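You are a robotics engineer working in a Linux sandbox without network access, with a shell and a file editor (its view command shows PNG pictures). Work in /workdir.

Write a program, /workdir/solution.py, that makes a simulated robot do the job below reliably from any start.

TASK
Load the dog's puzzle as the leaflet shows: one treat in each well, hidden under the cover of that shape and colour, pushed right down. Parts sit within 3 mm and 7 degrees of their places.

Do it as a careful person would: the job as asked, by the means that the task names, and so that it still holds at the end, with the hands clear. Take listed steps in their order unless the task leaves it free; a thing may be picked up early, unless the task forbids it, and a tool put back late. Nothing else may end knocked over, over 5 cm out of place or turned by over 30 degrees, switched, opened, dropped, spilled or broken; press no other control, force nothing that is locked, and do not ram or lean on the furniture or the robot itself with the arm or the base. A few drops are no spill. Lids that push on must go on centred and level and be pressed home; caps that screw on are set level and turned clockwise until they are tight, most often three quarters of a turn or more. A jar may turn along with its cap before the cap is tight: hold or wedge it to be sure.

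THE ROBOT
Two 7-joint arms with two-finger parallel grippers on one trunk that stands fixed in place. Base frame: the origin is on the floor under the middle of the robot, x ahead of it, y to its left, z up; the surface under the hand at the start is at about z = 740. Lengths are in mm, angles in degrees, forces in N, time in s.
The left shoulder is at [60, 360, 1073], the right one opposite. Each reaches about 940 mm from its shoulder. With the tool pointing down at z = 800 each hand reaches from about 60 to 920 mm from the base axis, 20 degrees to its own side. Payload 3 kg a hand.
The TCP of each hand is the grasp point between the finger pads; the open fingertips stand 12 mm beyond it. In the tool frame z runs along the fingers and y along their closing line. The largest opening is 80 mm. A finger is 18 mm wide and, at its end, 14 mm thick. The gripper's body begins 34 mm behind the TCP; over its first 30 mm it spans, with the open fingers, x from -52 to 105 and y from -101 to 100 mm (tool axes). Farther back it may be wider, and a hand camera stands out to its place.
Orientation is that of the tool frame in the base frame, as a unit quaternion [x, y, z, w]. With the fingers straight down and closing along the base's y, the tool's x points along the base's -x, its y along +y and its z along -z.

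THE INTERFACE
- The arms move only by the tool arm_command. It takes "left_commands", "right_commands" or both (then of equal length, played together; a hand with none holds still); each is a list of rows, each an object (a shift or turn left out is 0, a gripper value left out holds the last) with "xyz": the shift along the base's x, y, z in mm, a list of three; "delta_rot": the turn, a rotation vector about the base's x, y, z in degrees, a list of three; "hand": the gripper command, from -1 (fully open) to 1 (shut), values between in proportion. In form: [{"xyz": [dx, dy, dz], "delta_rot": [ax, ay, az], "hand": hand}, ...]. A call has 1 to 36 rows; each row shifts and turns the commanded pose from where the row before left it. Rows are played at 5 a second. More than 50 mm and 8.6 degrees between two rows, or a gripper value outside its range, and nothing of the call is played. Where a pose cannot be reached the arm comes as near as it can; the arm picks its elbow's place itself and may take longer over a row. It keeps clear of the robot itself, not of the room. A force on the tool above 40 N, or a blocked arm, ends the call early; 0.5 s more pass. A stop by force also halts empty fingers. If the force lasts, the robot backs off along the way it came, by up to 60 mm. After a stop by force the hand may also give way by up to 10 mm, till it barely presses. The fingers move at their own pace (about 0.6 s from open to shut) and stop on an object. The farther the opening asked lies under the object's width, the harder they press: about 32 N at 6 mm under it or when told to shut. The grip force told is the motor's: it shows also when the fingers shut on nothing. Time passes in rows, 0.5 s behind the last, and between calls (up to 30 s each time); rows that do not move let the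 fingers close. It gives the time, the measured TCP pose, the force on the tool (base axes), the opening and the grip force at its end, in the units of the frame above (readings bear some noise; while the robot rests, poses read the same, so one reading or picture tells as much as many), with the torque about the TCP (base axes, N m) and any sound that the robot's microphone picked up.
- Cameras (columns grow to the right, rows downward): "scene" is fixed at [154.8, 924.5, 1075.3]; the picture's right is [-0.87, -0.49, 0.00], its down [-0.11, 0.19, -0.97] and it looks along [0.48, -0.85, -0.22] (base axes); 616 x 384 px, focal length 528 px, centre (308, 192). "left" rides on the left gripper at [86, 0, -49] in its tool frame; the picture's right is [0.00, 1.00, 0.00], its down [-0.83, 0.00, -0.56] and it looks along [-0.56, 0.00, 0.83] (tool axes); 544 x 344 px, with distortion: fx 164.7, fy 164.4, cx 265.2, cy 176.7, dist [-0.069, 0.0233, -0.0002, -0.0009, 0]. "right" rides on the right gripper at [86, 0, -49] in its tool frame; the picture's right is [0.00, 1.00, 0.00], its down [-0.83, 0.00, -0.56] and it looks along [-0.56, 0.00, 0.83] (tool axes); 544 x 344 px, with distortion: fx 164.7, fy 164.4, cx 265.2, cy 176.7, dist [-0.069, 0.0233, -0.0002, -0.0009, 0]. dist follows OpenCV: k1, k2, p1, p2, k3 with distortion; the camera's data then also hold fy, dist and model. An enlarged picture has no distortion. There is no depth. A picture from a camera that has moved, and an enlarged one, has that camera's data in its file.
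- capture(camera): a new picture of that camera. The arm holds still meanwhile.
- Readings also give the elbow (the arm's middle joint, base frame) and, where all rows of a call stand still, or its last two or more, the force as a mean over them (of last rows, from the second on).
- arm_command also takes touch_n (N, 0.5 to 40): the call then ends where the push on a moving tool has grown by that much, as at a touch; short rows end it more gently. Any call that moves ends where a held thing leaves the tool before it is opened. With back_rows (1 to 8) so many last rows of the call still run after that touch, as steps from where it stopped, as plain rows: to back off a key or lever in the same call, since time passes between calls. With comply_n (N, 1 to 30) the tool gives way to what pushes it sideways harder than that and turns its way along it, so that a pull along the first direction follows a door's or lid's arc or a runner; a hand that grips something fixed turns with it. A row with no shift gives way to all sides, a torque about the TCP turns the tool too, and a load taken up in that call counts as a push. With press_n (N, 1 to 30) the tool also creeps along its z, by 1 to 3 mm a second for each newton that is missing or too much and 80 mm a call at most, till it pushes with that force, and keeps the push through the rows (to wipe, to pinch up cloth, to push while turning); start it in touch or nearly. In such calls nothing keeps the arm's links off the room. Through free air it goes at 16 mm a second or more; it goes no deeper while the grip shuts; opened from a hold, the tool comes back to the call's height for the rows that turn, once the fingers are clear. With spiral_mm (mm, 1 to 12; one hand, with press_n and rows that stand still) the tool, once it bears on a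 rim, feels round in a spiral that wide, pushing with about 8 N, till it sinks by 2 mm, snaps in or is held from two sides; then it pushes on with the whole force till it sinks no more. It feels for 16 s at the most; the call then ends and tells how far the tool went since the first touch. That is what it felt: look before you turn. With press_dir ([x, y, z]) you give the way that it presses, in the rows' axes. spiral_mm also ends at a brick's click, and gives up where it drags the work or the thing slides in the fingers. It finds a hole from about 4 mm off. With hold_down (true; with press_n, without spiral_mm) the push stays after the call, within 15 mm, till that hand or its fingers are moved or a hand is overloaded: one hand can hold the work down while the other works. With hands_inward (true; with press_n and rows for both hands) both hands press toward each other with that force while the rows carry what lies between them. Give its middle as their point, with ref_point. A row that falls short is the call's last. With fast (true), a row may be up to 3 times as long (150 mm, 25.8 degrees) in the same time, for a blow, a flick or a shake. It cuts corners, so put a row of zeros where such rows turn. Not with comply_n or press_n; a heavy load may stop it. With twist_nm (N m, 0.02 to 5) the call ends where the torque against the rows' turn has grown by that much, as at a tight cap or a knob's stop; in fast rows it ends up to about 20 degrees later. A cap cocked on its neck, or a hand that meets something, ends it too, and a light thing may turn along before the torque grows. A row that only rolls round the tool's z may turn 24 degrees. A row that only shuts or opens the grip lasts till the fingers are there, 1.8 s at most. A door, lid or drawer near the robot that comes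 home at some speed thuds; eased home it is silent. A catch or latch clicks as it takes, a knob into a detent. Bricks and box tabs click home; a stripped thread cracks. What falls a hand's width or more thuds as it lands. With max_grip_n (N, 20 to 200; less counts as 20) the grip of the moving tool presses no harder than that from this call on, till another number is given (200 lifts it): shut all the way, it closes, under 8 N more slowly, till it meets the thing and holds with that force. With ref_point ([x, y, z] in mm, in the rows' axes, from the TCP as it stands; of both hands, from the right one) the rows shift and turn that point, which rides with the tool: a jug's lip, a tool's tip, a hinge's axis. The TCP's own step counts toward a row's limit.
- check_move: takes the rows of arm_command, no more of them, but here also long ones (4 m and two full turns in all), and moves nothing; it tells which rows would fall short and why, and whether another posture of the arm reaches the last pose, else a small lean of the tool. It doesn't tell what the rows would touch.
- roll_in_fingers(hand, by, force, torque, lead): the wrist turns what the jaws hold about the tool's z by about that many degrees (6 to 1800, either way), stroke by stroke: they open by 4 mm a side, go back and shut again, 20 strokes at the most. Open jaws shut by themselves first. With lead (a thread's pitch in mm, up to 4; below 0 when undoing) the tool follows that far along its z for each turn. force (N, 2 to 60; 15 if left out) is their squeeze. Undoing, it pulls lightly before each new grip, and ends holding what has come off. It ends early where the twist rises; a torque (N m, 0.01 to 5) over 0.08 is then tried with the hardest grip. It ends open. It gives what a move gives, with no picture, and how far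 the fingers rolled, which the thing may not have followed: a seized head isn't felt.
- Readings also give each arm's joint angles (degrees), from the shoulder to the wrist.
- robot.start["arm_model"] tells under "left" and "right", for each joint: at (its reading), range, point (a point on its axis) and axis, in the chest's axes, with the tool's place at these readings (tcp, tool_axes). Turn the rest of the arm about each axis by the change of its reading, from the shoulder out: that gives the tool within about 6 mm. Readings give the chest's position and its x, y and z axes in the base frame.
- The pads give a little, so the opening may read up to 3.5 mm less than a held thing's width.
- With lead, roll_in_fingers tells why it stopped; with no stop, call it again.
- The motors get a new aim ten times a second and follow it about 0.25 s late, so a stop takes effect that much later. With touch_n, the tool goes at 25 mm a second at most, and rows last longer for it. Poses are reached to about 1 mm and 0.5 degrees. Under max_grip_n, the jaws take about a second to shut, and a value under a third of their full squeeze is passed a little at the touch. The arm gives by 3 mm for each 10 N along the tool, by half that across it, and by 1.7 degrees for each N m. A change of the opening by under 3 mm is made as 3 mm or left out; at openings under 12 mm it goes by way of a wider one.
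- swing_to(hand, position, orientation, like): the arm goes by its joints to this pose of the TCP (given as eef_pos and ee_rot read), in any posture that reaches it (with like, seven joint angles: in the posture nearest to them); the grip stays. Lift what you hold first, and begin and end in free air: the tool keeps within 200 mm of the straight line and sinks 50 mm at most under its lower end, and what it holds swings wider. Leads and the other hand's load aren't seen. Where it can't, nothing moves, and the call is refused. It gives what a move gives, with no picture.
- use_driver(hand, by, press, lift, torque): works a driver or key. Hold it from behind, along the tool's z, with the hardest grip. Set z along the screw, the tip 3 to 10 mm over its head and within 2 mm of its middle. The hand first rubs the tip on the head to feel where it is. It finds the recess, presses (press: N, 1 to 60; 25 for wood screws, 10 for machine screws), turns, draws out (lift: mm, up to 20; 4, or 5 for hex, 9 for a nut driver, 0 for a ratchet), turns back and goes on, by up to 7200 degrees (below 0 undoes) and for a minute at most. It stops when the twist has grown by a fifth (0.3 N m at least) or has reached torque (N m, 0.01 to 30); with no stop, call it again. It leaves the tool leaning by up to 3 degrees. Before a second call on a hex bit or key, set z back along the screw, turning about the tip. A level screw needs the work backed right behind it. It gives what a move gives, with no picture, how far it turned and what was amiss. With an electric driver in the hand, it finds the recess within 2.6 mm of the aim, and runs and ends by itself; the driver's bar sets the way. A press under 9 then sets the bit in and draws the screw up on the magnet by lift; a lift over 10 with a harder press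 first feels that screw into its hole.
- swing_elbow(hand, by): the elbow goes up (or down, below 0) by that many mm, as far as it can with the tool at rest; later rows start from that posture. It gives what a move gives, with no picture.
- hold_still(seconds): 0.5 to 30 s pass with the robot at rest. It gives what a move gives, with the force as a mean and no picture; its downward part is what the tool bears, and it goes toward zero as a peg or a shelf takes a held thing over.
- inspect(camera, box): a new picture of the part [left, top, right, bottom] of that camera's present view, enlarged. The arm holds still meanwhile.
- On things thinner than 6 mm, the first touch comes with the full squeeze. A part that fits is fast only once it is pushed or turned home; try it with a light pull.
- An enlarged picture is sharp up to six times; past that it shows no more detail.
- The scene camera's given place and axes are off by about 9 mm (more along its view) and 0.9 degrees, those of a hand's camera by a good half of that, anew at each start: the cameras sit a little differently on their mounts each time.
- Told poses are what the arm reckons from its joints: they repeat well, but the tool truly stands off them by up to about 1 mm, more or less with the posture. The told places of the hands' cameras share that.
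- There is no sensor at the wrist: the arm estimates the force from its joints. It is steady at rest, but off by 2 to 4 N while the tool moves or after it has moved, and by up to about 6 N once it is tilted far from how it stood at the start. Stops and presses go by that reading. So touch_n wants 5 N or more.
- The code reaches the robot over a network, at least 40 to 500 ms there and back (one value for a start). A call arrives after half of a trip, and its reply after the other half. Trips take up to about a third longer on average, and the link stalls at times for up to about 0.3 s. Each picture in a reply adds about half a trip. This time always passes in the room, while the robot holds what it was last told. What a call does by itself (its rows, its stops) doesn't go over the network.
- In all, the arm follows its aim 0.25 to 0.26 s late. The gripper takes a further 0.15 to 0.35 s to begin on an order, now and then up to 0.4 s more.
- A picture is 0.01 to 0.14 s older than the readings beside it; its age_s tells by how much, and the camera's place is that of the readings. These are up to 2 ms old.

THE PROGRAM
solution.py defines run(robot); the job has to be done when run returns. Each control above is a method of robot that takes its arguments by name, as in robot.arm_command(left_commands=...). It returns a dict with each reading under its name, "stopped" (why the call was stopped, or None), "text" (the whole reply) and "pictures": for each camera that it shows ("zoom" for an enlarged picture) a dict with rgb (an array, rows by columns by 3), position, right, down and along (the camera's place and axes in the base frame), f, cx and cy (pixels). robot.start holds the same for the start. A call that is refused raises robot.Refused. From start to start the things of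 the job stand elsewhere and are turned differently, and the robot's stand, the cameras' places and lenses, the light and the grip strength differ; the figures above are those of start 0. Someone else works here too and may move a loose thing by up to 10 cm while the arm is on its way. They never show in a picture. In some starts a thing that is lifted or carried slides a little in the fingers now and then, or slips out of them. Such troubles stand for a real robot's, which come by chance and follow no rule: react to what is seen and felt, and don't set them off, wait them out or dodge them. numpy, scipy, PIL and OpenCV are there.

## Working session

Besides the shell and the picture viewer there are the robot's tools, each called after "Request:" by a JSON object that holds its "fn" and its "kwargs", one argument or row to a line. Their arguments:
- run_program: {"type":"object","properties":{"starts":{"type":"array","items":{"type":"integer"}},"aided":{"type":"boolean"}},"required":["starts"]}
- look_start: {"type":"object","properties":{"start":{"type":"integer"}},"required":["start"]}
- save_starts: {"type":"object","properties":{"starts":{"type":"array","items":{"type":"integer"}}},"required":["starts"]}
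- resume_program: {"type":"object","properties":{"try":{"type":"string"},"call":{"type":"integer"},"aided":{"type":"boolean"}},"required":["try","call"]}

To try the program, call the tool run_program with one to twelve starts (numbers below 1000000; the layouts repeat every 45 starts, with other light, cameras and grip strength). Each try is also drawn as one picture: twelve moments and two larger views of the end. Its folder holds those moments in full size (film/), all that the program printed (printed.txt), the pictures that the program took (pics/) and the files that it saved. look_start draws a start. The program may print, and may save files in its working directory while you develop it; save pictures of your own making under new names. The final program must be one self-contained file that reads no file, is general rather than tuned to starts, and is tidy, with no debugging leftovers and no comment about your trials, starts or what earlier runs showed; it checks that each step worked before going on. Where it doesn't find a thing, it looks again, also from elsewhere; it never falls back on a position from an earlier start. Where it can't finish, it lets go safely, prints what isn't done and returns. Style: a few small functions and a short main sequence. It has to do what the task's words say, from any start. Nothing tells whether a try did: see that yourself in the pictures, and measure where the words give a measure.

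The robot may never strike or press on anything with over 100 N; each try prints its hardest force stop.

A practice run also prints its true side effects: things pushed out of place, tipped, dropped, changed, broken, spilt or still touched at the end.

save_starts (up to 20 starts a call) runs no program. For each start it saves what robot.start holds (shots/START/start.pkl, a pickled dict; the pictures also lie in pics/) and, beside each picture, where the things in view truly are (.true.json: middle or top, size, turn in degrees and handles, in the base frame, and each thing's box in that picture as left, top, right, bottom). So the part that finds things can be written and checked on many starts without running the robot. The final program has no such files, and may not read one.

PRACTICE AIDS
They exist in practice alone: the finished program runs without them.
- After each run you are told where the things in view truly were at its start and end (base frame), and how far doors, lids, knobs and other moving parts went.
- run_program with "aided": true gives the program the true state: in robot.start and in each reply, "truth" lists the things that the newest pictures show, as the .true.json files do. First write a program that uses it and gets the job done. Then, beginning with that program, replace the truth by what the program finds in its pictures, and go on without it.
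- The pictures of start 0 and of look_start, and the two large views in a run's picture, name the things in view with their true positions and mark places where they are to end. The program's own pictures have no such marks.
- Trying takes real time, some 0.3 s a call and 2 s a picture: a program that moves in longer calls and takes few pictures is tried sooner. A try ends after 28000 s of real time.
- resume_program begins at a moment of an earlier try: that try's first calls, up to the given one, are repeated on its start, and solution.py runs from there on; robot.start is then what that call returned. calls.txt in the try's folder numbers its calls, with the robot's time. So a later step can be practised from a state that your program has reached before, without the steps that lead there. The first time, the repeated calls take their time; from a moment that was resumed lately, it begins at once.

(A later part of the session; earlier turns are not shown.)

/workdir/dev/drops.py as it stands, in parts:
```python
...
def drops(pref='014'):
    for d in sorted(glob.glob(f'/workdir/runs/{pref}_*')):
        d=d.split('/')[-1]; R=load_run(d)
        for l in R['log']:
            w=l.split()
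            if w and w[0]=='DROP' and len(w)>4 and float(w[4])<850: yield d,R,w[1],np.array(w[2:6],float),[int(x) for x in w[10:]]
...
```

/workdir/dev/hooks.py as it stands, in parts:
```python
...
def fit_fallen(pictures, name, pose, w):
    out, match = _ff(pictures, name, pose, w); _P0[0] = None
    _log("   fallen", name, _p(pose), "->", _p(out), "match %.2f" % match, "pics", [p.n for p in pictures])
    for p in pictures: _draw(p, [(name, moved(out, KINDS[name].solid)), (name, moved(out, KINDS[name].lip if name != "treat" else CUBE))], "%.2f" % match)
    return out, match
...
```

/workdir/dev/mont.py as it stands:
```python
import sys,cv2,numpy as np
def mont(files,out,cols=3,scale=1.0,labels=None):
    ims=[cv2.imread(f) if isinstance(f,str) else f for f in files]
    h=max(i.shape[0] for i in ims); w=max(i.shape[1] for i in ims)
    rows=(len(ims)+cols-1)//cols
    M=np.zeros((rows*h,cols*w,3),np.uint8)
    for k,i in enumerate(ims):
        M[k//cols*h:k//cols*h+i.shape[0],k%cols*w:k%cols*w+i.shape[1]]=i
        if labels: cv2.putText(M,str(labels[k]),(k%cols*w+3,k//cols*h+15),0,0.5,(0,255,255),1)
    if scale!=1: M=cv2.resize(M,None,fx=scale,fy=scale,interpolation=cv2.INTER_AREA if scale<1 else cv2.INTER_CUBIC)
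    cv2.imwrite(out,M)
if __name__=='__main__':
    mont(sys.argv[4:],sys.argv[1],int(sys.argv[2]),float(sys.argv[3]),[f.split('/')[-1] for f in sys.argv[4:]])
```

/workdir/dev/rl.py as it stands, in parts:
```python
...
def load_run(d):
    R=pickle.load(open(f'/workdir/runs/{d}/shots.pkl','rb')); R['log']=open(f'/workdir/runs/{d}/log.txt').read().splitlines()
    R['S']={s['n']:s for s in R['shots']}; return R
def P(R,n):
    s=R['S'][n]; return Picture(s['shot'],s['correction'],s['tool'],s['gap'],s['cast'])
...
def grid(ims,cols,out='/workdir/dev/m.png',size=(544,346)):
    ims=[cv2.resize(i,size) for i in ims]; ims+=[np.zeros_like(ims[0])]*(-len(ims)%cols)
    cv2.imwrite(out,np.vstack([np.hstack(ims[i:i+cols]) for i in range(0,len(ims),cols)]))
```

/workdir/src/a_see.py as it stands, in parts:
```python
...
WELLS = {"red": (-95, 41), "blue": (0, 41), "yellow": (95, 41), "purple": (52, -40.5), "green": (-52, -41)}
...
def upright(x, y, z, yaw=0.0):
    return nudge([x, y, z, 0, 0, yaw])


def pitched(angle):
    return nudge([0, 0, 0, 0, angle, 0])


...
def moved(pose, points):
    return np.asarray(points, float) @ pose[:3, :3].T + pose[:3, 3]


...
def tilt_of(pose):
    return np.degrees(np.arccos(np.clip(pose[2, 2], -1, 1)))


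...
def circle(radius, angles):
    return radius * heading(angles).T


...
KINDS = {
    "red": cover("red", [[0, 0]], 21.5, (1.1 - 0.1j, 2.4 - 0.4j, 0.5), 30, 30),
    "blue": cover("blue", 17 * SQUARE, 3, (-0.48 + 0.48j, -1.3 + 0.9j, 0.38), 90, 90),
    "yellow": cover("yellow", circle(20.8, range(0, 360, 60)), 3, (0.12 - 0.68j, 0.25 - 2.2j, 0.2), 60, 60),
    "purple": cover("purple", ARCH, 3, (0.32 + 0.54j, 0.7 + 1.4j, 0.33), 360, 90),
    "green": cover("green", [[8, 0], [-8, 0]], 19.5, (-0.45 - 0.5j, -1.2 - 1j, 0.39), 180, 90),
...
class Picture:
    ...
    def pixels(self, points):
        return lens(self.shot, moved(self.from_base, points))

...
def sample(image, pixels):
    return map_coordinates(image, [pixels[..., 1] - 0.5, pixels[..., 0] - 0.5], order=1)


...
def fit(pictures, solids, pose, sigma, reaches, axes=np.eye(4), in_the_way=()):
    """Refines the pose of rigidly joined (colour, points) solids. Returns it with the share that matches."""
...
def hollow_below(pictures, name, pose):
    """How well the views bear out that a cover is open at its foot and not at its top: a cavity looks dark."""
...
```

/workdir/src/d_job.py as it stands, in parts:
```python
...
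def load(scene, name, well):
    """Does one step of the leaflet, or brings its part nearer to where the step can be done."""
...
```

```bash
cd /workdir && python3 - <<'EOF'
import json,glob
S={}
for f in glob.glob('shots/*/pics/*.true.json'):
    for t in json.load(open(f))['things']:
        S.setdefault(t['name'],[]).append((t['centre'],t['size'],t['foot_top_z']))
import numpy as np
for n,v in S.items():
    c=np.array([x[0] for x in v]); print(n,len(v),v[0][1],v[0][2],'x',c[:,0].min(),c[:,0].max(),'y',c[:,1].min(),c[:,1].max())
EOF
cat dev/drops.py; python3 - <<'EOF'
import sys; sys.path[:0]=['/workdir/dev']
from rl import *
ims=[]
for d in ['015_start1','015_start5','015_start9','015_start14']:
    R=load_run(d); im=np.dstack([R['bare']*160,R['bare']*160,np.maximum(R['bare']*160,R['clutter']*255)]).astype(np.uint8)
    ims.append(np.ascontiguousarray(im[::-1,::-1]))
grid(ims,2,size=(735,420))
EOF
```

```text
puzzle board 120 [300.0, 190.0, 39.0] [740.0, 779.0] x 461.0 727.0 y -11.0 262.0
dog treat 600 [18.0, 18.0, 18.0] [744.0, 762.0] x 449.0 824.0 y 174.0 550.0
red round cover 120 [43.0, 43.0, 38.0] [740.0, 778.0] x 523.0 894.0 y -287.0 0.0
blue square cover 120 [40.0, 40.0, 38.0] [740.0, 778.0] x 673.0 909.0 y -245.0 191.0
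yellow hexagonal cover 120 [48.0, 42.0, 38.0] [740.0, 778.0] x 352.0 713.0 y -218.0 97.0
green oval cover 120 [55.0, 39.0, 38.0] [740.0, 778.0] x 353.0 764.0 y -327.0 -29.0
purple arched cover 120 [40.0, 44.0, 38.0] [740.0, 778.0] x 544.0 816.0 y -309.0 100.0
treat plate 108 [130.0, 220.0, 12.0] [740.0, 752.0] x 519.0 759.0 y 228.0 523.0
feeder cover 120 [149.0, 149.0, 29.0] [740.0, 769.0] x 620.0 720.0 y -455.0 -205.0
puzzle leaflet 54 [420.0, 193.0, 265.0] [740.0, 1005.0] x 876.0 1029.0 y -9.0 291.0
ant moat 99 [50.0, 50.0, 26.0] [740.0, 766.0] x 765.0 865.0 y -445.0 -195.0
hanger rod 84 [27.0, 26.0, 110.0] [740.0, 850.0] x 765.0 865.0 y -540.0 -290.0
nectar dish 51 [200.0, 200.0, 68.0] [740.0, 808.0] x 640.0 740.0 y -680.0 -430.0
from rl import *
def drops(pref='014'):
    for d in sorted(glob.glob(f'/workdir/runs/{pref}_*')):
        d=d.split('/')[-1]; R=load_run(d)
        for l in R['log']:
            w=l.split()
            if w and w[0]=='DROP' and len(w)>4 and float(w[4])<850: yield d,R,w[1],np.array(w[2:6],float),[int(x) for x in w[10:]]
if __name__=='__main__':
    ims=[]
    for d,R,n,c,ns in drops():
        for k in ns: 
            im=np.ascontiguousarray(R['S'][k]['shot']['rgb'][...,::-1]); cv2.putText(im,f'{d[4:]} {k}',(5,25),0,.9,(0,255,255),2); ims.append(im)
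    grid(ims,8,size=(240,152))
```

View /workdir/dev/m.png

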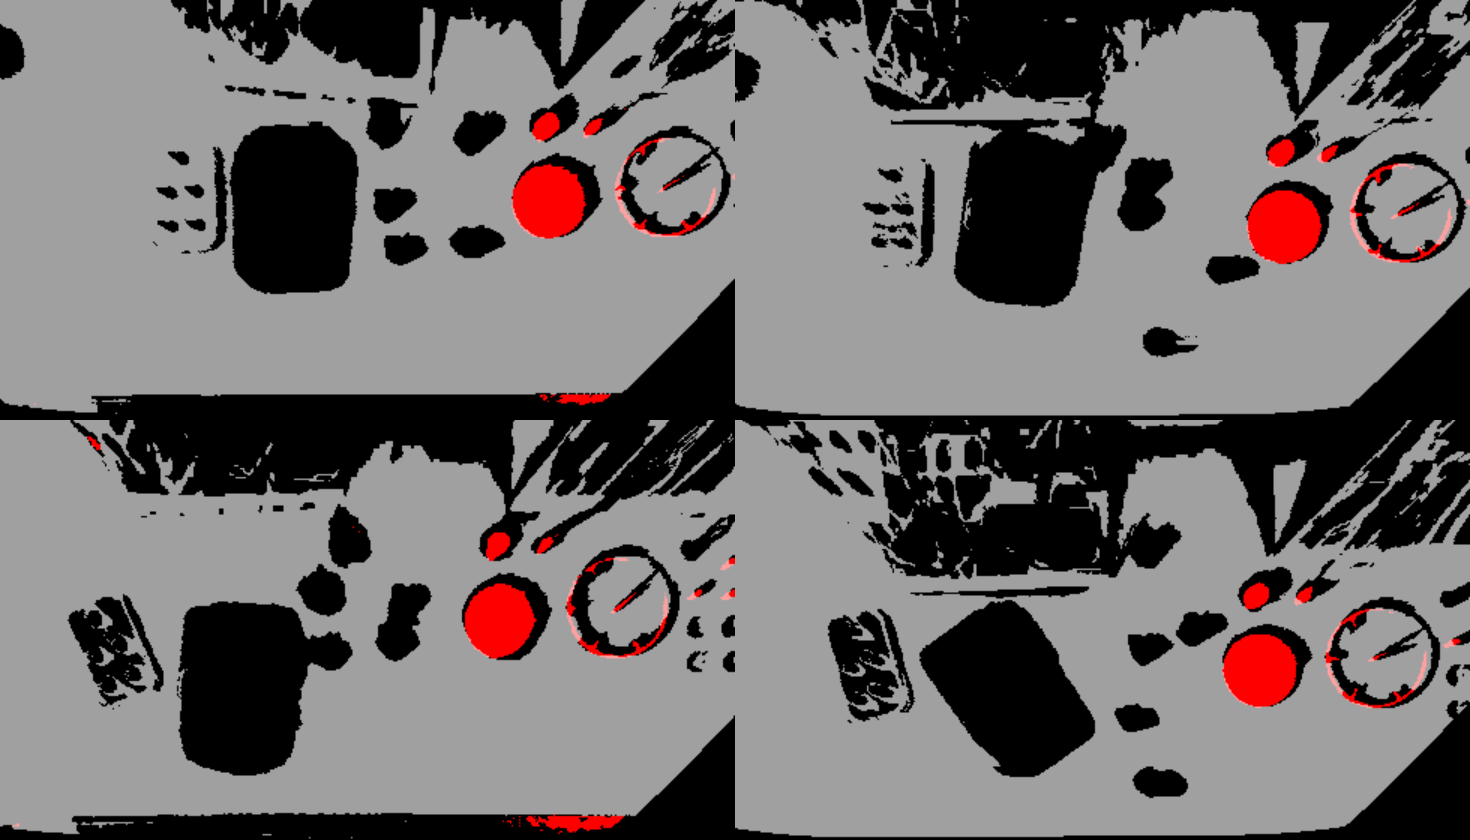

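```bash
cd /workdir && cat > dev/exams.py <<'EOF'
from drops import *
def exams(prefs=('015',)):
    for d,R,n,c,ns in drops(): yield d,R,n,c[:3],ns
    for pref in prefs:
      for d in sorted(glob.glob(f'/workdir/runs/{pref}_*')):
        d=d.split('/')[-1]; R=load_run(d); seen=[]
        for l in R['log']:
            m=re.match(r'\s+fallen (\w+) \[(.*?)\] -> \[(.*?)\] match (\S+) pics \[(.*)\]',l)
            if m and m[1]!='treat' and float(m[4])>.4:
                c=np.array(m[3].split(),float)
                if sum(np.linalg.norm(c[:3]-o[:3])<6 and abs(c[4]-o[4])<20 for o in seen)<2:
                    seen.append(c); yield d,R,m[1],np.array(m[2].split(),float)[:3],[int(x) for x in m[5].split(',')]
EOF
cat > dev/t13.py <<'EOF'
from exams import *
out=[]
for d,R,n,c,ns in exams():
    ps=[P(R,k) for k in ns]; rim=moved(R['board']@upright(*WELLS[n],0),KINDS[n].rim)
    pose,m=fit_fallen(ps,n,upright(*c),[rim])
    faces=[fit(ps,[(n,KINDS[n].solid)],pose@upright(0,0,0,y)@pitched(l),[10,10,10,20,20,20],[4,3,2,1.5],in_the_way=[rim]) for y,l in ((0,0),(0,180),(0,90),(0,270),(90,90),(90,270))]
    out.append((d,n,ns,faces))
pickle.dump(out,open('/tmp/faces.pkl','wb'))
EOF
cd dev && time python3 t13.py && cat > t14.py <<'EOF'
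from exams import *
Rs={}
for d,n,ns,faces in pickle.load(open('/tmp/faces.pkl','rb')):
    R=Rs.setdefault(d,None) or Rs.__setitem__(d,load_run(d)) or Rs[d]; ps=[P(R,k) for k in ns]; kind=KINDS[n]
    print(d,n,ns[0])
    best=max(m for _,m in faces)
    for pose,m in faces:
        if m<best-.3: continue
        o=''
        for p in ps:
            eye=p.eye(pose)
            if abs(eye[2])-kind.half>.15*np.linalg.norm(eye):
                edge=kind.lip*[1,1,np.sign(eye[2])]; within=np.vstack([edge*[s,s,1] for s in (.2,.4,.6,.8)])
                L=[np.log(sample(p.rgb.max(axis=2),p.pixels(moved(pose,s)))+8) for s in (edge,.8*kind.solid,within)]
                o+=' %s(%.2f %.2f)'%('o' if eye[2]<0 else 'T',np.percentile(L[0],60)-np.percentile(L[2],30),np.percentile(L[1],80)-np.percentile(L[2],30))
        print('   tilt %3.0f m %.2f h %5.2f'%(tilt_of(pose),m,hollow_below(ps,n,pose)),o)
EOF
python3 t14.py | grep -v "^$" | awk '/^0/{hdr=$0; keep=($2=="blue"||$2=="purple"); if(keep)print; next} keep{print}' | cut -c1-120
```

```text
014_start2 blue 31
   tilt  95 m 0.87 h  0.13  T(0.76 0.93) o(0.86 0.96) o(0.80 1.00) T(0.57 1.00)
   tilt  85 m 0.90 h  0.10  o(0.77 0.96) T(0.84 0.97) T(0.74 0.96) o(0.72 1.06)
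   tilt  15 m 0.82 h  0.00  T(0.05 0.04) T(0.05 0.02) T(-0.04 0.12) T(0.04 0.15)
   tilt 165 m 0.79 h -0.43  o(-0.03 0.01) o(0.02 0.02) o(-0.03 0.13) o(0.04 0.13)
   tilt  77 m 0.73 h -0.05  o(-0.06 0.58) T(-0.18 0.14) T(-0.08 0.07)
   tilt 103 m 0.71 h -0.24  T(-0.06 0.59) o(-0.13 0.15) o(-0.06 -0.00)
014_start7 blue 37
   tilt 179 m 0.53 h  0.53  o(1.62 0.94) o(1.31 0.74) o(1.25 1.05) o(0.99 0.68)
   tilt   1 m 0.52 h -0.26  T(1.50 0.88) T(1.23 0.52) T(1.26 0.86) T(1.02 0.65)
   tilt  89 m 0.55 h -0.06  o(0.47 0.09) o(0.50 0.36) T(0.34 0.10) T(0.44 0.03)
   tilt  91 m 0.56 h -0.17  T(0.38 0.11) T(0.48 0.44) o(0.26 -0.15) o(0.38 -0.01)
   tilt  92 m 0.48 h -0.08  o(0.60 0.12) T(0.35 0.16) T(0.32 0.35) o(0.46 0.08)
   tilt  89 m 0.48 h -0.11  T(0.61 0.13) o(0.42 -0.21) o(0.47 0.28) T(0.46 0.08)
014_start8 blue 30
   tilt 180 m 0.95 h  0.51  o(1.44 1.12) o(0.92 0.46) o(1.51 0.77) o(1.42 1.15)
   tilt   0 m 0.95 h -0.33  T(1.55 1.10) T(0.94 0.46) T(1.69 0.74) T(1.43 1.16)
   tilt  89 m 0.87 h -0.05  T(0.41 0.07) o(0.47 0.03)
   tilt  92 m 0.85 h -0.12  o(0.26 -0.31) T(0.31 0.45)
   tilt  92 m 0.81 h -0.08  o(0.37 -0.05) T(0.13 0.49)
   tilt  88 m 0.82 h -0.02  T(0.42 0.01) o(0.20 0.60)
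014_start8 purple 42
   tilt  90 m 0.84 h  0.30  o(0.73 1.49) o(0.71 1.41) T(0.14 0.38)
   tilt  90 m 0.84 h -0.19  T(0.72 1.40) T(0.73 1.25) o(0.17 0.37)
   tilt   3 m 0.54 h  0.00  T(0.21 0.15) T(0.38 0.03) T(0.08 0.20) T(0.02 0.04)
015_start1 blue 49
   tilt   1 m 1.00 h  0.00  T(0.02 0.05) T(-0.01 0.03) T(0.01 0.08) T(-0.02 0.14)
   tilt 179 m 0.99 h -0.48  o(0.01 -0.37) o(-0.00 0.02) o(0.04 0.07) o(0.04 0.08)
   tilt  92 m 0.91 h -0.09  T(0.41 0.75) o(0.14 0.22)
   tilt  89 m 0.92 h  0.07  o(0.47 1.05) T(0.15 0.25)
   tilt  89 m 0.89 h -0.05  T(0.23 0.44) o(-0.07 0.59)
   tilt  91 m 0.90 h -0.03  o(0.26 0.43) T(0.01 0.49)
015_start14 blue 59
   tilt  90 m 0.71 h  0.06  o(0.23 0.94) o(0.41 0.82) T(0.22 0.32) T(0.05 0.43)
   tilt  90 m 0.71 h -0.14  T(0.24 0.79) T(0.40 0.82) o(0.18 0.30) o(0.04 0.41)
   tilt   0 m 0.73 h  0.00  T(0.01 0.03) T(0.06 0.04) T(0.03 0.07) T(-0.01 0.06)
   tilt 180 m 0.73 h -0.43  o(-0.00 0.10) o(0.06 0.01) o(0.05 0.05) o(0.01 0.06)
   tilt  90 m 0.70 h -0.01  o(0.20 0.73) T(0.30 0.41) T(0.40 0.43) o(0.13 0.74)
   tilt  90 m 0.69 h -0.05  T(0.17 0.71) o(0.34 0.33) o(0.39 0.41) T(0.12 0.64)
015_start14 blue 74
   tilt  90 m 0.92 h  0.15  o(1.07 1.37) T(0.32 0.51)
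   tilt  90 m 0.86 h -0.06  T(0.69 1.18) o(0.21 0.73)
   tilt 179 m 0.77 h -0.58  o(-0.05 0.00) o(0.13 -0.19) o(-0.03 -0.42) o(-0.08 -0.25)
   tilt   0 m 0.78 h  0.00  T(-0.02 0.05) T(0.14 0.10) T(-0.04 0.04) T(0.09 0.03)
   tilt  90 m 0.73 h -0.00  T(0.36 0.47) o(0.36 0.90) o(0.07 0.52)
   tilt  90 m 0.72 h -0.01  o(0.37 0.49) T(0.32 0.59) T(0.04 0.43)
015_start14 blue 84
   tilt 179 m 0.93 h  0.59  o(1.18 0.92) o(1.09 1.13) o(1.49 1.04) o(1.28 0.83)
   tilt   1 m 0.94 h -0.34  T(1.20 0.92) T(1.23 1.10) T(1.52 1.04) T(1.29 0.90)
   tilt  92 m 0.85 h -0.03  T(0.06 0.32) o(0.52 0.19)
   tilt  88 m 0.82 h -0.05  o(0.14 0.36) T(0.45 0.32)
   tilt  89 m 0.93 h -0.03  T(0.52 0.41) o(0.36 0.37)
   tilt  91 m 0.88 h -0.01  o(0.57 0.28) T(0.29 0.35)
015_start14 blue 104
   tilt 180 m 0.91 h  0.60  o(1.42 1.21) o(1.25 1.13) o(1.40 1.05) o(1.44 1.22)
   tilt   0 m 0.91 h -0.40  T(1.44 1.19) T(1.47 1.11) T(1.37 1.02) T(1.46 1.17)
   tilt  90 m 0.80 h -0.02  T(0.22 0.27) T(0.14 0.12) o(0.34 0.42)
   tilt  90 m 0.82 h -0.15  o(0.24 0.23) o(0.16 0.04) T(0.34 0.46)
   tilt  90 m 0.86 h -0.01  T(0.36 0.35) T(0.10 0.08) o(0.52 0.53) o(0.25 0.50)
   tilt  90 m 0.82 h -0.15  o(0.37 0.21) o(0.07 0.06) T(0.35 0.52) T(0.22 0.40)
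015_start14 blue 119
   tilt  90 m 0.94 h  0.15  T(0.07 0.27) o(1.04 1.60)
   tilt  90 m 0.91 h -0.15  o(0.12 0.28) T(1.05 1.22)
   tilt   1 m 0.84 h  0.00  T(-0.03 0.01) T(0.09 0.02) T(0.21 0.13) T(0.03 -0.02)
   tilt 179 m 0.81 h -0.55  o(0.00 -0.01) o(-0.02 -0.01) o(0.21 -0.35) o(-0.07 -0.38)
   tilt  89 m 0.79 h  0.03  T(0.36 0.57) o(0.34 0.87)
   tilt  91 m 0.75 h -0.01  o(0.34 0.55) T(0.34 0.48)
015_start14 blue 134
   tilt   1 m 0.95 h  0.00  T(0.06 0.04) T(0.14 0.05) T(0.02 0.08) T(0.03 -0.00)
   tilt 179 m 0.95 h -0.54  o(0.06 -0.02) o(-0.00 0.05) o(0.08 -0.41) o(-0.11 -0.23)
   tilt  90 m 0.93 h -0.07  o(0.10 0.28) T(0.29 0.60)
   tilt  91 m 0.92 h  0.02  T(0.03 0.29) o(0.32 0.74)
   tilt  90 m 0.84 h -0.01  T(0.22 0.36) o(0.34 0.87) o(0.08 0.51)
   tilt  90 m 0.85 h -0.04  o(0.26 0.39) T(0.32 0.46) T(0.06 0.42)
015_start14 blue 154
   tilt  91 m 0.67 h  0.08  o(0.46 0.81) T(0.20 0.27) T(0.22 0.27) o(0.34 0.89)
   tilt  89 m 0.65 h -0.15  T(0.36 0.77) o(0.16 0.20) o(0.24 0.25) T(0.27 0.74)
   tilt 178 m 0.61 h -0.42  o(0.06 -0.02) o(0.04 0.03) o(0.05 0.07) o(0.09 0.11)
   tilt   2 m 0.63 h  0.00  T(0.16 0.03) T(0.04 0.08) T(0.04 0.10) T(0.12 0.14)
   tilt  88 m 0.58 h  0.05  o(0.42 0.76) o(0.40 0.68) T(0.38 0.44) T(0.23 0.55)
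   tilt  92 m 0.57 h -0.05  T(0.26 0.68) T(0.42 0.68) o(0.33 0.43) o(0.27 0.53)
015_start14 blue 164
   tilt 111 m 0.52 h  0.19  o(1.17 1.17) o(0.87 1.02) T(1.15 1.06)
   tilt  68 m 0.55 h  0.02  T(1.05 1.10) T(0.84 0.98) o(1.21 1.11)
   tilt  22 m 0.48 h  0.00  T(0.03 0.09) T(0.03 -0.16) T(-0.03 0.04) T(0.09 0.07)
   tilt 159 m 0.47 h -0.51  o(0.02 -0.08) o(0.03 -0.34) o(-0.09 0.02) o(0.03 0.07)
   tilt  89 m 0.48 h  0.02  o(0.08 0.93) o(0.35 0.69) T(0.32 0.50) T(-0.09 0.33)
   tilt  91 m 0.50 h -0.08  T(-0.16 0.77) T(0.21 0.66) o(0.19 0.46) o(0.25 0.29)
015_start14 blue 174
   tilt 113 m 0.52 h  0.20  o(1.18 1.20) o(0.96 1.01) T(1.12 1.04)
   tilt  67 m 0.54 h  0.01  T(1.17 1.11) T(0.90 0.97) o(1.13 1.07)
   tilt  23 m 0.48 h  0.00  T(0.04 0.08) T(0.00 -0.11) T(-0.04 0.03) T(0.07 0.08)
   tilt 158 m 0.44 h -0.52  o(-0.00 -0.08) o(0.04 -0.38) o(-0.03 0.02) o(-0.03 0.08)
   tilt  88 m 0.49 h  0.05  o(0.35 0.95) o(0.33 0.69) T(0.52 0.49) T(-0.06 0.28)
   tilt  91 m 0.46 h -0.13  T(-0.17 0.77) T(0.16 0.64) o(0.21 0.46) o(-0.07 0.23)
015_start9 blue 75
   tilt  87 m 0.94 h  0.38  o(0.74 0.95)
   tilt  92 m 0.97 h -0.04  T(0.72 0.39)
   tilt   2 m 0.97 h  0.00  T(0.07 -0.02)
   tilt 175 m 0.90 h -0.80  o(-0.07 -0.59)
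   tilt  90 m 0.89 h  0.00 
   tilt  90 m 0.88 h  0.00 
real	1m18.637s
user	1m17.974s
sys	0m0.828s
```

```bash
cd /workdir/dev && cat > t15.py <<'EOF'
from exams import *
ims=[]
for d,n,ns,faces in pickle.load(open('/tmp/faces.pkl','rb')):
    if (d,ns[0]) in (('014_start2',31),('014_start7',37),('015_start9',75)):
        R=load_run(d)
        for k in ns:
            p=P(R,k); im=np.ascontiguousarray(np.clip(255*(p.rgb[...,::-1]/255)**.6,0,255).astype(np.uint8))
            for q in p.pixels(moved(faces[0][0],KINDS[n].lip*[1,1,-1])): cv2.circle(im,tuple(int(x) for x in q),1,(0,255,255),-1)
            ims.append(im)
grid(ims,4,size=(480,305))
EOF
python3 t15.py
```

```text
(no output)
```

View /workdir/dev/m.png

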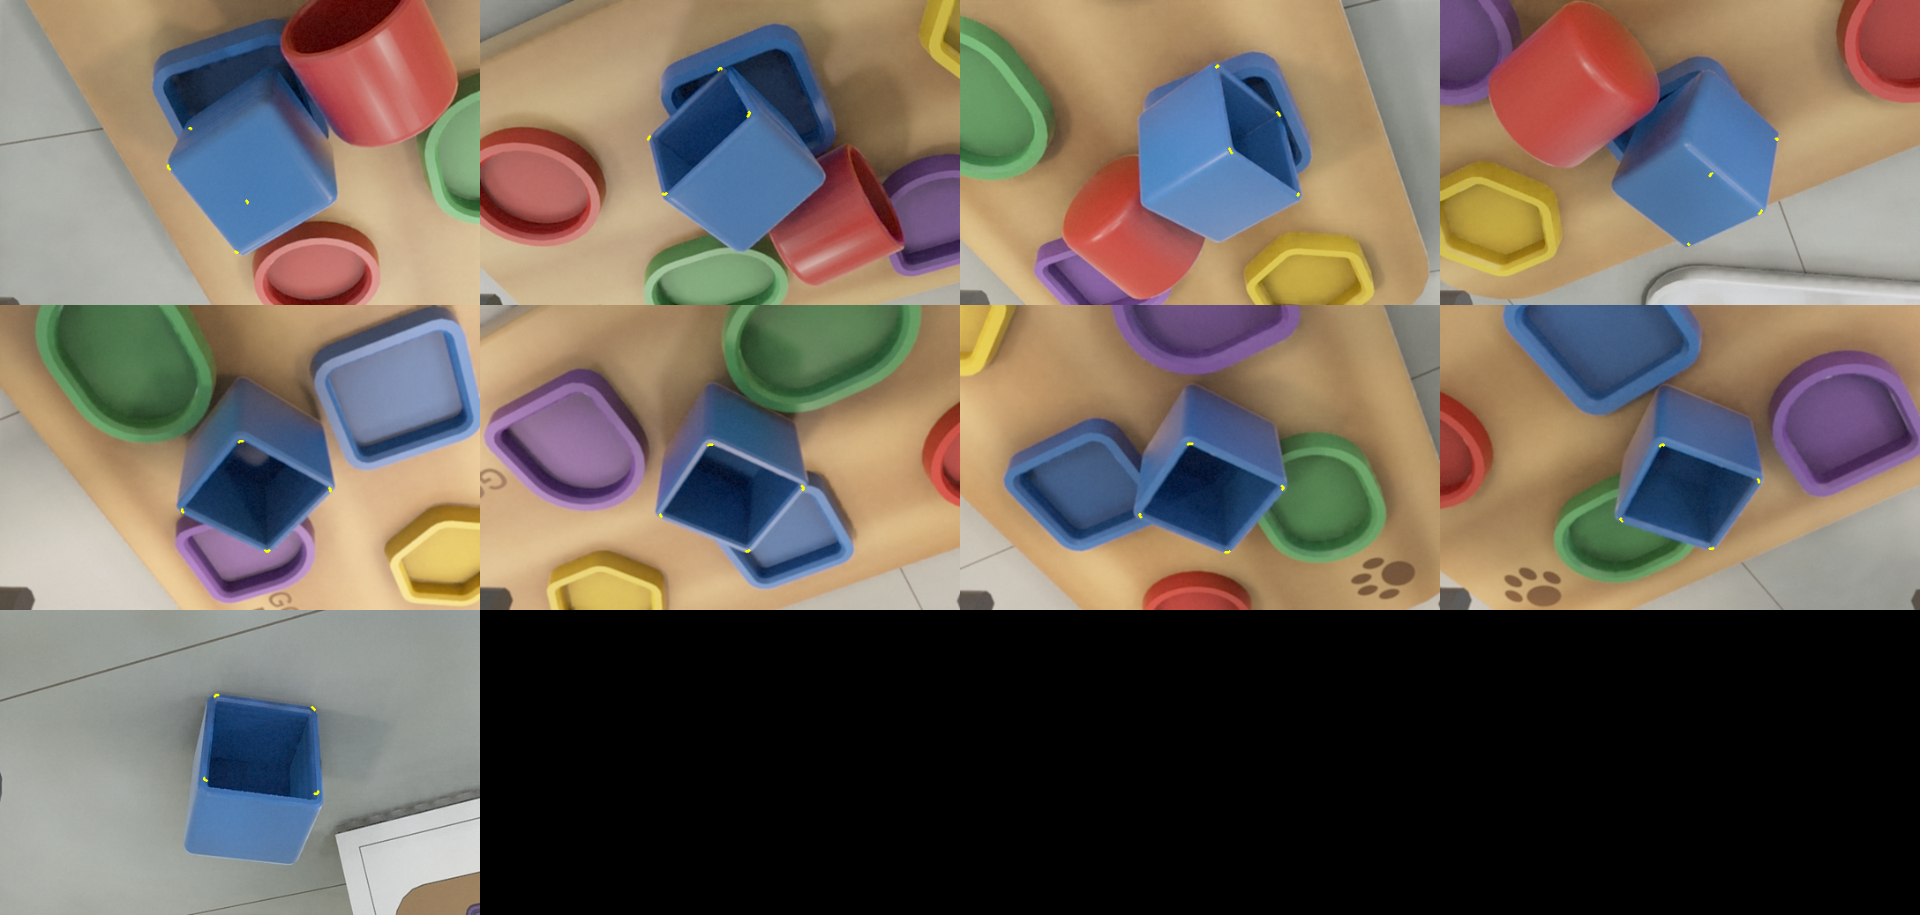

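```bash
cd /workdir/dev && cat > t14.py <<'EOF'
from exams import *
Rs={}
def even(pts,n=48):
    pts=np.vstack([pts,pts[:1]]); s=np.r_[0,np.cumsum(np.linalg.norm(np.diff(pts,axis=0),axis=1))]
    return np.column_stack([np.interp(np.linspace(0,s[-1],n,endpoint=False),s,c) for c in pts.T])
rows=[]
for d,n,ns,faces in pickle.load(open('/tmp/faces.pkl','rb')):
    R=Rs.setdefault(d,None) or Rs.__setitem__(d,load_run(d)) or Rs[d]; ps=[P(R,k) for k in ns]; kind=KINDS[n]; lip=even(kind.lip)
    o0=f'{d[2:]} {n} {ns[0]}:'; best=max(m for _,m in faces)
    for i,(pose,m) in enumerate(faces):
        if m<best-.25: continue
        o=''
        for p in ps:
            eye=p.eye(pose)
            if abs(eye[2])-kind.half>.15*np.linalg.norm(eye):
                edge=lip*[1,1,np.sign(eye[2])]; V=p.rgb.max(axis=2)
                L=lambda s: np.log(sample(V,p.pixels(moved(pose,edge*[s,s,1])))+8)
                st=L(1)-L(.75)
                if eye[2]<0: o+=' %.2f/%.2f'%(np.percentile(st,30),np.median(st))
        o0+=' |%d %.2f'%(tilt_of(pose),m)+o
    print(o0)
EOF
python3 t14.py | sed 's/0\././g'
```

```text
4_start2 red 25: |90 .84 .30/.48 .27/.58 |89 .85 -.08/-.04 -.06/-.01
4_start2 blue 31: |95 .87 .10/.22 .48/.59 |85 .90 .03/.10 .13/.27 |14 .82 |165 .79 -.16/-.07 -.09/-.06 -.05/-.01 -.08/-.02 |76 .73 -.16/-.05 |103 .71 -.10/-.07 -.05/-.04
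4_start2 green 39: |179 .94 .89/1.11 .70/.78 .99/1.10 1.02/1.15 |0 .95
4_start3 yellow 36: |90 .90 .22/.31 .34/.41 |90 .90 -.05/-.00 -.04/-.00
4_start3 green 43: |88 .98 -.01/.09 -.04/.05 |91 .98 -.02/.02
4_start7 red 31: |0 .99 |179 .99 -.03/-.02 -.13/-.08 -.05/-.03 -.03/-.02
4_start7 blue 37: |179 .53 .82/.95 .97/1.11 .69/.75 .63/.84 |0 .52 |88 .55 -.20/.01 -.06/.07 |91 .56 -.18/-.07 -.16/-.08 |91 .48 -.12/-.07 -.10/.03 |88 .48 -.06/.02 -.12/-.00
4_start8 red 24: |177 .65 .81/.97 1.17/1.22 .81/.95 .74/.84 |2 .66
4_start8 blue 30: |179 .95 .78/.90 .59/.74 1.13/1.20 1.00/1.12 |0 .95 |88 .87 .04/.09 |92 .85 -.20/-.10 |92 .81 -.21/-.10 |87 .82 -.02/.04
4_start8 yellow 36: |179 .81 .82/.86 .54/.64 .74/.80 .88/.99 |0 .81
4_start8 purple 42: |90 .84 .34/.64 .19/.51 |89 .84 .00/.03
5_start1 blue 49: |1 1.00 |178 .99 -.11/-.05 -.12/-.01 -.05/-.03 -.06/-.02 |91 .91 -.09/-.01 |89 .92 .04/.07 |88 .89 -.13/-.01 |91 .90 -.06/-.01
5_start1 red 69: |1 .97 |178 .99 -.11/-.05 -.13/-.04 -.03/-.01 -.07/-.04
5_start1 red 80: |1 .92 |178 .92 -.12/-.05 -.10/-.05 -.03/-.02 -.04/.01
5_start14 blue 59: |89 .71 -.07/-.02 -.01/.12 |90 .71 -.11/-.04 -.17/-.09 |0 .73 |179 .73 -.10/-.01 -.13/-.08 -.03/.03 -.08/-.01 |90 .70 -.10/-.05 -.09/-.03 |90 .69 -.12/-.04 -.01/.06
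5_start14 blue 74: |90 .92 .37/.53 |89 .86 -.12/-.01 |179 .77 -.07/-.05 -.11/-.03 -.28/-.06 -.14/-.10 |0 .78 |89 .73 -.05/.06 -.04/.01 |90 .72 -.11/-.03
5_start14 blue 84: |179 .93 .62/.78 .68/.77 1.13/1.32 .93/1.01 |0 .94 |91 .85 -.16/.02 |88 .82 -.02/.05 |89 .93 -.02/.03 |91 .88 -.01/.11
5_start14 blue 104: |179 .91 .89/.98 .62/.70 1.01/1.09 .90/1.05 |0 .91 |90 .80 -.04/.04 |89 .82 -.15/-.05 -.12/-.04 |89 .86 -.04/.03 .02/.04 |90 .82 -.09/-.02 -.10/-.06
5_start14 blue 119: |90 .94 .42/.69 |89 .91 -.09/-.04 |0 .84 |179 .81 -.06/-.03 -.06/-.04 -.05/.01 -.12/-.07 |88 .79 -.03/.03 |90 .75 -.14/-.06
5_start14 blue 134: |0 .95 |179 .95 -.05/-.02 -.05/-.02 -.05/-.01 -.15/-.11 |89 .93 -.14/-.06 |90 .92 -.04/.03 |89 .84 -.04/.01 -.03/.01 |90 .85 -.00/.05
5_start14 blue 154: |90 .67 .02/.35 .04/.26 |89 .65 -.02/.06 -.02/.07 |177 .61 -.01/.02 -.15/-.07 -.05/-.00 -.13/.03 |2 .63 |88 .58 .03/.18 .17/.24 |91 .57 .02/.18 .03/.19
5_start14 blue 164: |111 .52 .49/.86 .60/.63 |68 .55 .03/.08 |22 .48 |158 .47 -.31/-.17 -.04/-.02 -.10/-.00 -.23/-.01 |88 .48 -.14/.03 -.04/.20 |90 .50 -.17/-.08 -.20/-.13
5_start14 blue 174: |112 .52 .40/.93 .57/.63 |66 .54 .05/.11 |22 .48 |157 .44 -.32/-.20 -.08/-.02 -.07/-.02 -.20/-.03 |88 .49 -.10/.00 -.04/.12 |91 .46 -.24/-.11 -.22/-.12
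5_start5 red 58: |0 .89 |179 .87 -.11/-.03 -.06/-.03 -.02/.01 -.05/-.02
5_start5 yellow 62: |89 .88 .33/.59 .00/.17 |90 .88 -.12/.00 -.13/-.07
5_start5 red 73: |1 .86 |179 .84 -.07/-.02 -.08/-.06 -.02/.01 -.07/-.01
5_start5 yellow 77: |89 .91 .14/.34 .05/.28 |90 .91 -.13/.01 -.11/-.03
5_start9 red 66: |0 .83 |179 .80 -.09/-.05 -.04/-.03 -.04/.02 -.09/-.01
5_start9 blue 75: |87 .94 .09/.34 |92 .97 |2 .97 |175 .90 -.11/-.07 |90 .89 |90 .88
5_start9 red 83: |0 .80 |179 .78 -.10/-.04 -.06/-.05 -.04/-.02 -.05/-.01
```

```bash
cd /workdir/dev && cat > t15.py <<'EOF'
from exams import *
ims=[]
def even(pts,n=48):
    pts=np.vstack([pts,pts[:1]]); s=np.r_[0,np.cumsum(np.linalg.norm(np.diff(pts,axis=0),axis=1))]
    return np.column_stack([np.interp(np.linspace(0,s[-1],n,endpoint=False),s,c) for c in pts.T])
for d,n,ns,faces in pickle.load(open('/tmp/faces.pkl','rb')):
    if (d,ns[0]) in (('014_start3',43),('015_start5',77),('015_start14',154)):
        R=load_run(d)
        for k in ns:
            p=P(R,k); im=np.ascontiguousarray(np.clip(255*(p.rgb[...,::-1]/255)**.7,0,255).astype(np.uint8))
            if p.eye(faces[0][0])[2]<-19:
              for s in (1,.75):
                for q in p.pixels(moved(faces[0][0],even(KINDS[n].lip)*[s,s,-1])): cv2.circle(im,tuple(int(x) for x in q),1,(0,0,255),-1)
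            ims.append(im[30:320,90:454])
grid(ims,4,size=(455,362))
EOF
python3 t15.py
```

```text
(no output)
```

View /workdir/dev/m.png

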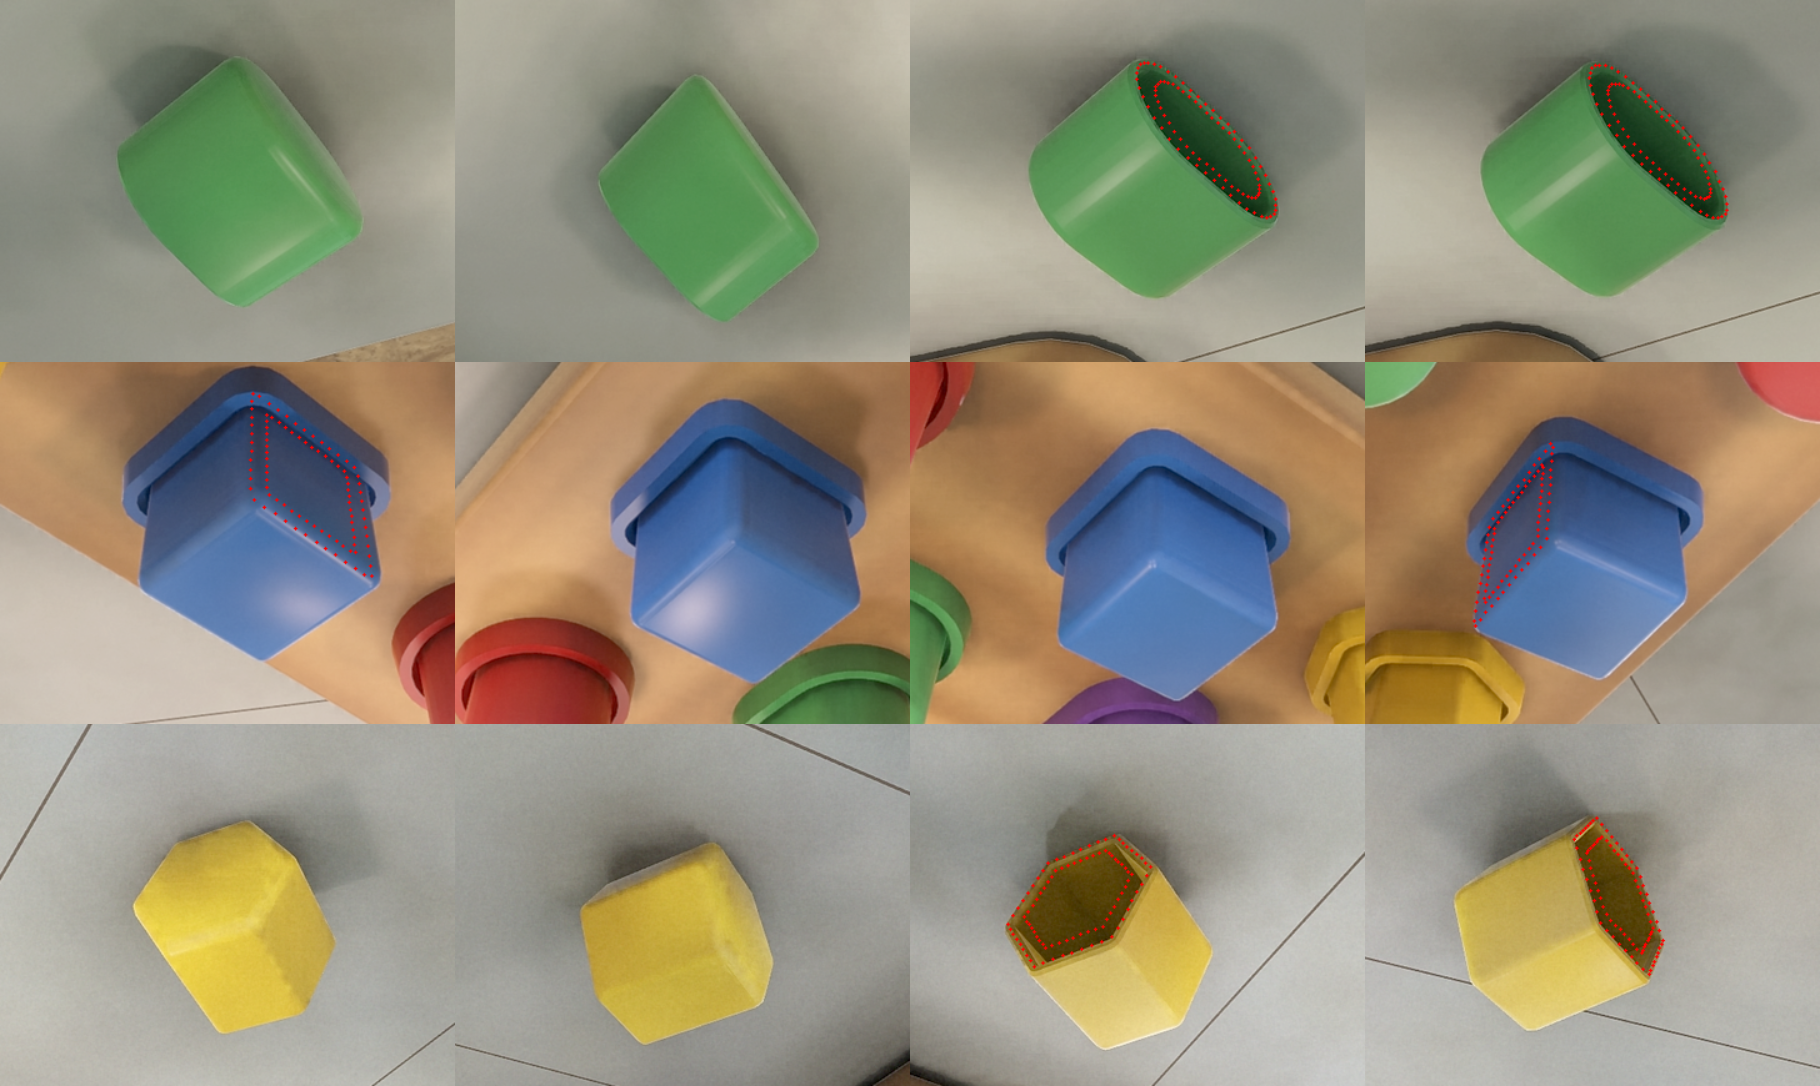

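```bash
cd /workdir/dev && cat > t14.py <<'EOF'
from exams import *
Rs={}
def even(pts,n=48):
    pts=np.vstack([pts,pts[:1]]); s=np.r_[0,np.cumsum(np.linalg.norm(np.diff(pts,axis=0),axis=1))]
    return np.column_stack([np.interp(np.linspace(0,s[-1],n,endpoint=False),s,c) for c in pts.T])
TRUE={('015_start14',59):2,('015_start14',154):3}
T,F=[],[]
for d,n,ns,faces in pickle.load(open('/tmp/faces.pkl','rb')):
    R=Rs.setdefault(d,None) or Rs.__setitem__(d,load_run(d)) or Rs[d]; ps=[P(R,k) for k in ns]; kind=KINDS[n]; lip=even(kind.lip)
    best=max(m for _,m in faces); rim=moved(R['board']@upright(*WELLS[n],0),kind.rim)
    for i,(pose,m) in enumerate(faces):
        if m<best-.25: continue
        for p in ps:
            eye=p.eye(pose); facing=(-eye[2]-kind.half)/np.linalg.norm(eye)
            if facing>.15:
                V=np.log(p.rgb.max(axis=2)+8)
                L=lambda s,z: sample(V,p.pixels(moved(pose,lip*[s,s,-z/19])))
                st=[L(1,z)-np.minimum(L(.75,z),L(.6,z)) for z in (17,18,19,20)]
                W=np.concatenate([L(s,19) for s in (.2,.4,.6)])
                row=(max(np.percentile(s,25) for s in st),max(np.median(s) for s in st),max(np.percentile(L(1,z),50) for z in (17,18,19,20))-np.percentile(W,30),max(np.percentile(L(1,z),30) for z in (17,18,19,20))-np.percentile(W,30),facing)
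                true=i==TRUE.get((d,ns[0]),0) or (n=='blue' and abs(pose[:3,2]@faces[0][0][:3,2]-1)<.1 and (d,ns[0]) not in TRUE)
                (T if true else F).append((row,d,n,ns[0]))
for k in range(4):
    print(k,'true low',np.sort([r[0][k] for r in T])[:10],'false high',np.sort([r[0][k] for r in F])[::-1][:12])
for r in sorted(F,key=lambda r:-r[0][0])[:6]: print('F',np.array(r[0]),r[1:])
for r in sorted(T,key=lambda r:r[0][0])[:8]: print('T',np.array(r[0]),r[1:])
EOF
python3 t14.py
```

```text
0 true low [0.26 0.32 0.32 0.35 0.36 0.36 0.4  0.44 0.47 0.48] false high [0.46 0.43 0.18 0.16 0.15 0.15 0.12 0.12 0.09 0.08 0.08 0.08]
1 true low [0.5  0.5  0.54 0.58 0.58 0.59 0.6  0.61 0.65 0.66] false high [0.67 0.65 0.45 0.43 0.38 0.36 0.33 0.3  0.28 0.28 0.28 0.24]
2 true low [0.54 0.62 0.62 0.63 0.66 0.66 0.68 0.71 0.74 0.75] false high [0.89 0.89 0.73 0.52 0.49 0.45 0.3  0.28 0.28 0.26 0.26 0.24]
3 true low [0.44 0.47 0.49 0.55 0.55 0.57 0.59 0.6  0.61 0.61] false high [0.58 0.56 0.33 0.17 0.11 0.11 0.11 0.1  0.09 0.09 0.08 0.05]
F [0.46 0.65 0.89 0.58 0.22] ('015_start14', 'blue', 174)
F [0.43 0.67 0.89 0.56 0.24] ('015_start14', 'blue', 164)
F [0.18 0.45 0.73 0.33 0.27] ('014_start2', 'blue', 31)
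F [0.16 0.28 0.3  0.03 0.44] ('015_start14', 'blue', 154)
F [0.15 0.28 0.26 0.11 0.28] ('015_start14', 'blue', 154)
F [ 0.15  0.28  0.28 -0.04  0.43] ('014_start7', 'blue', 37)
T [0.26 0.59 0.81 0.59 0.18] ('014_start8', 'purple', 42)
T [0.32 0.5  0.54 0.44 0.32] ('015_start5', 'yellow', 62)
T [0.32 0.74 0.78 0.49 0.21] ('014_start2', 'red', 25)
T [0.35 0.66 0.62 0.57 0.32] ('014_start3', 'green', 43)
T [0.36 0.87 0.74 0.6  0.31] ('014_start3', 'green', 43)
T [0.36 0.54 0.66 0.47 0.32] ('015_start5', 'yellow', 77)
T [0.4  0.5  0.68 0.61 0.28] ('014_start3', 'yellow', 36)
T [0.44 0.58 0.75 0.68 0.71] ('015_start9', 'blue', 75)
```

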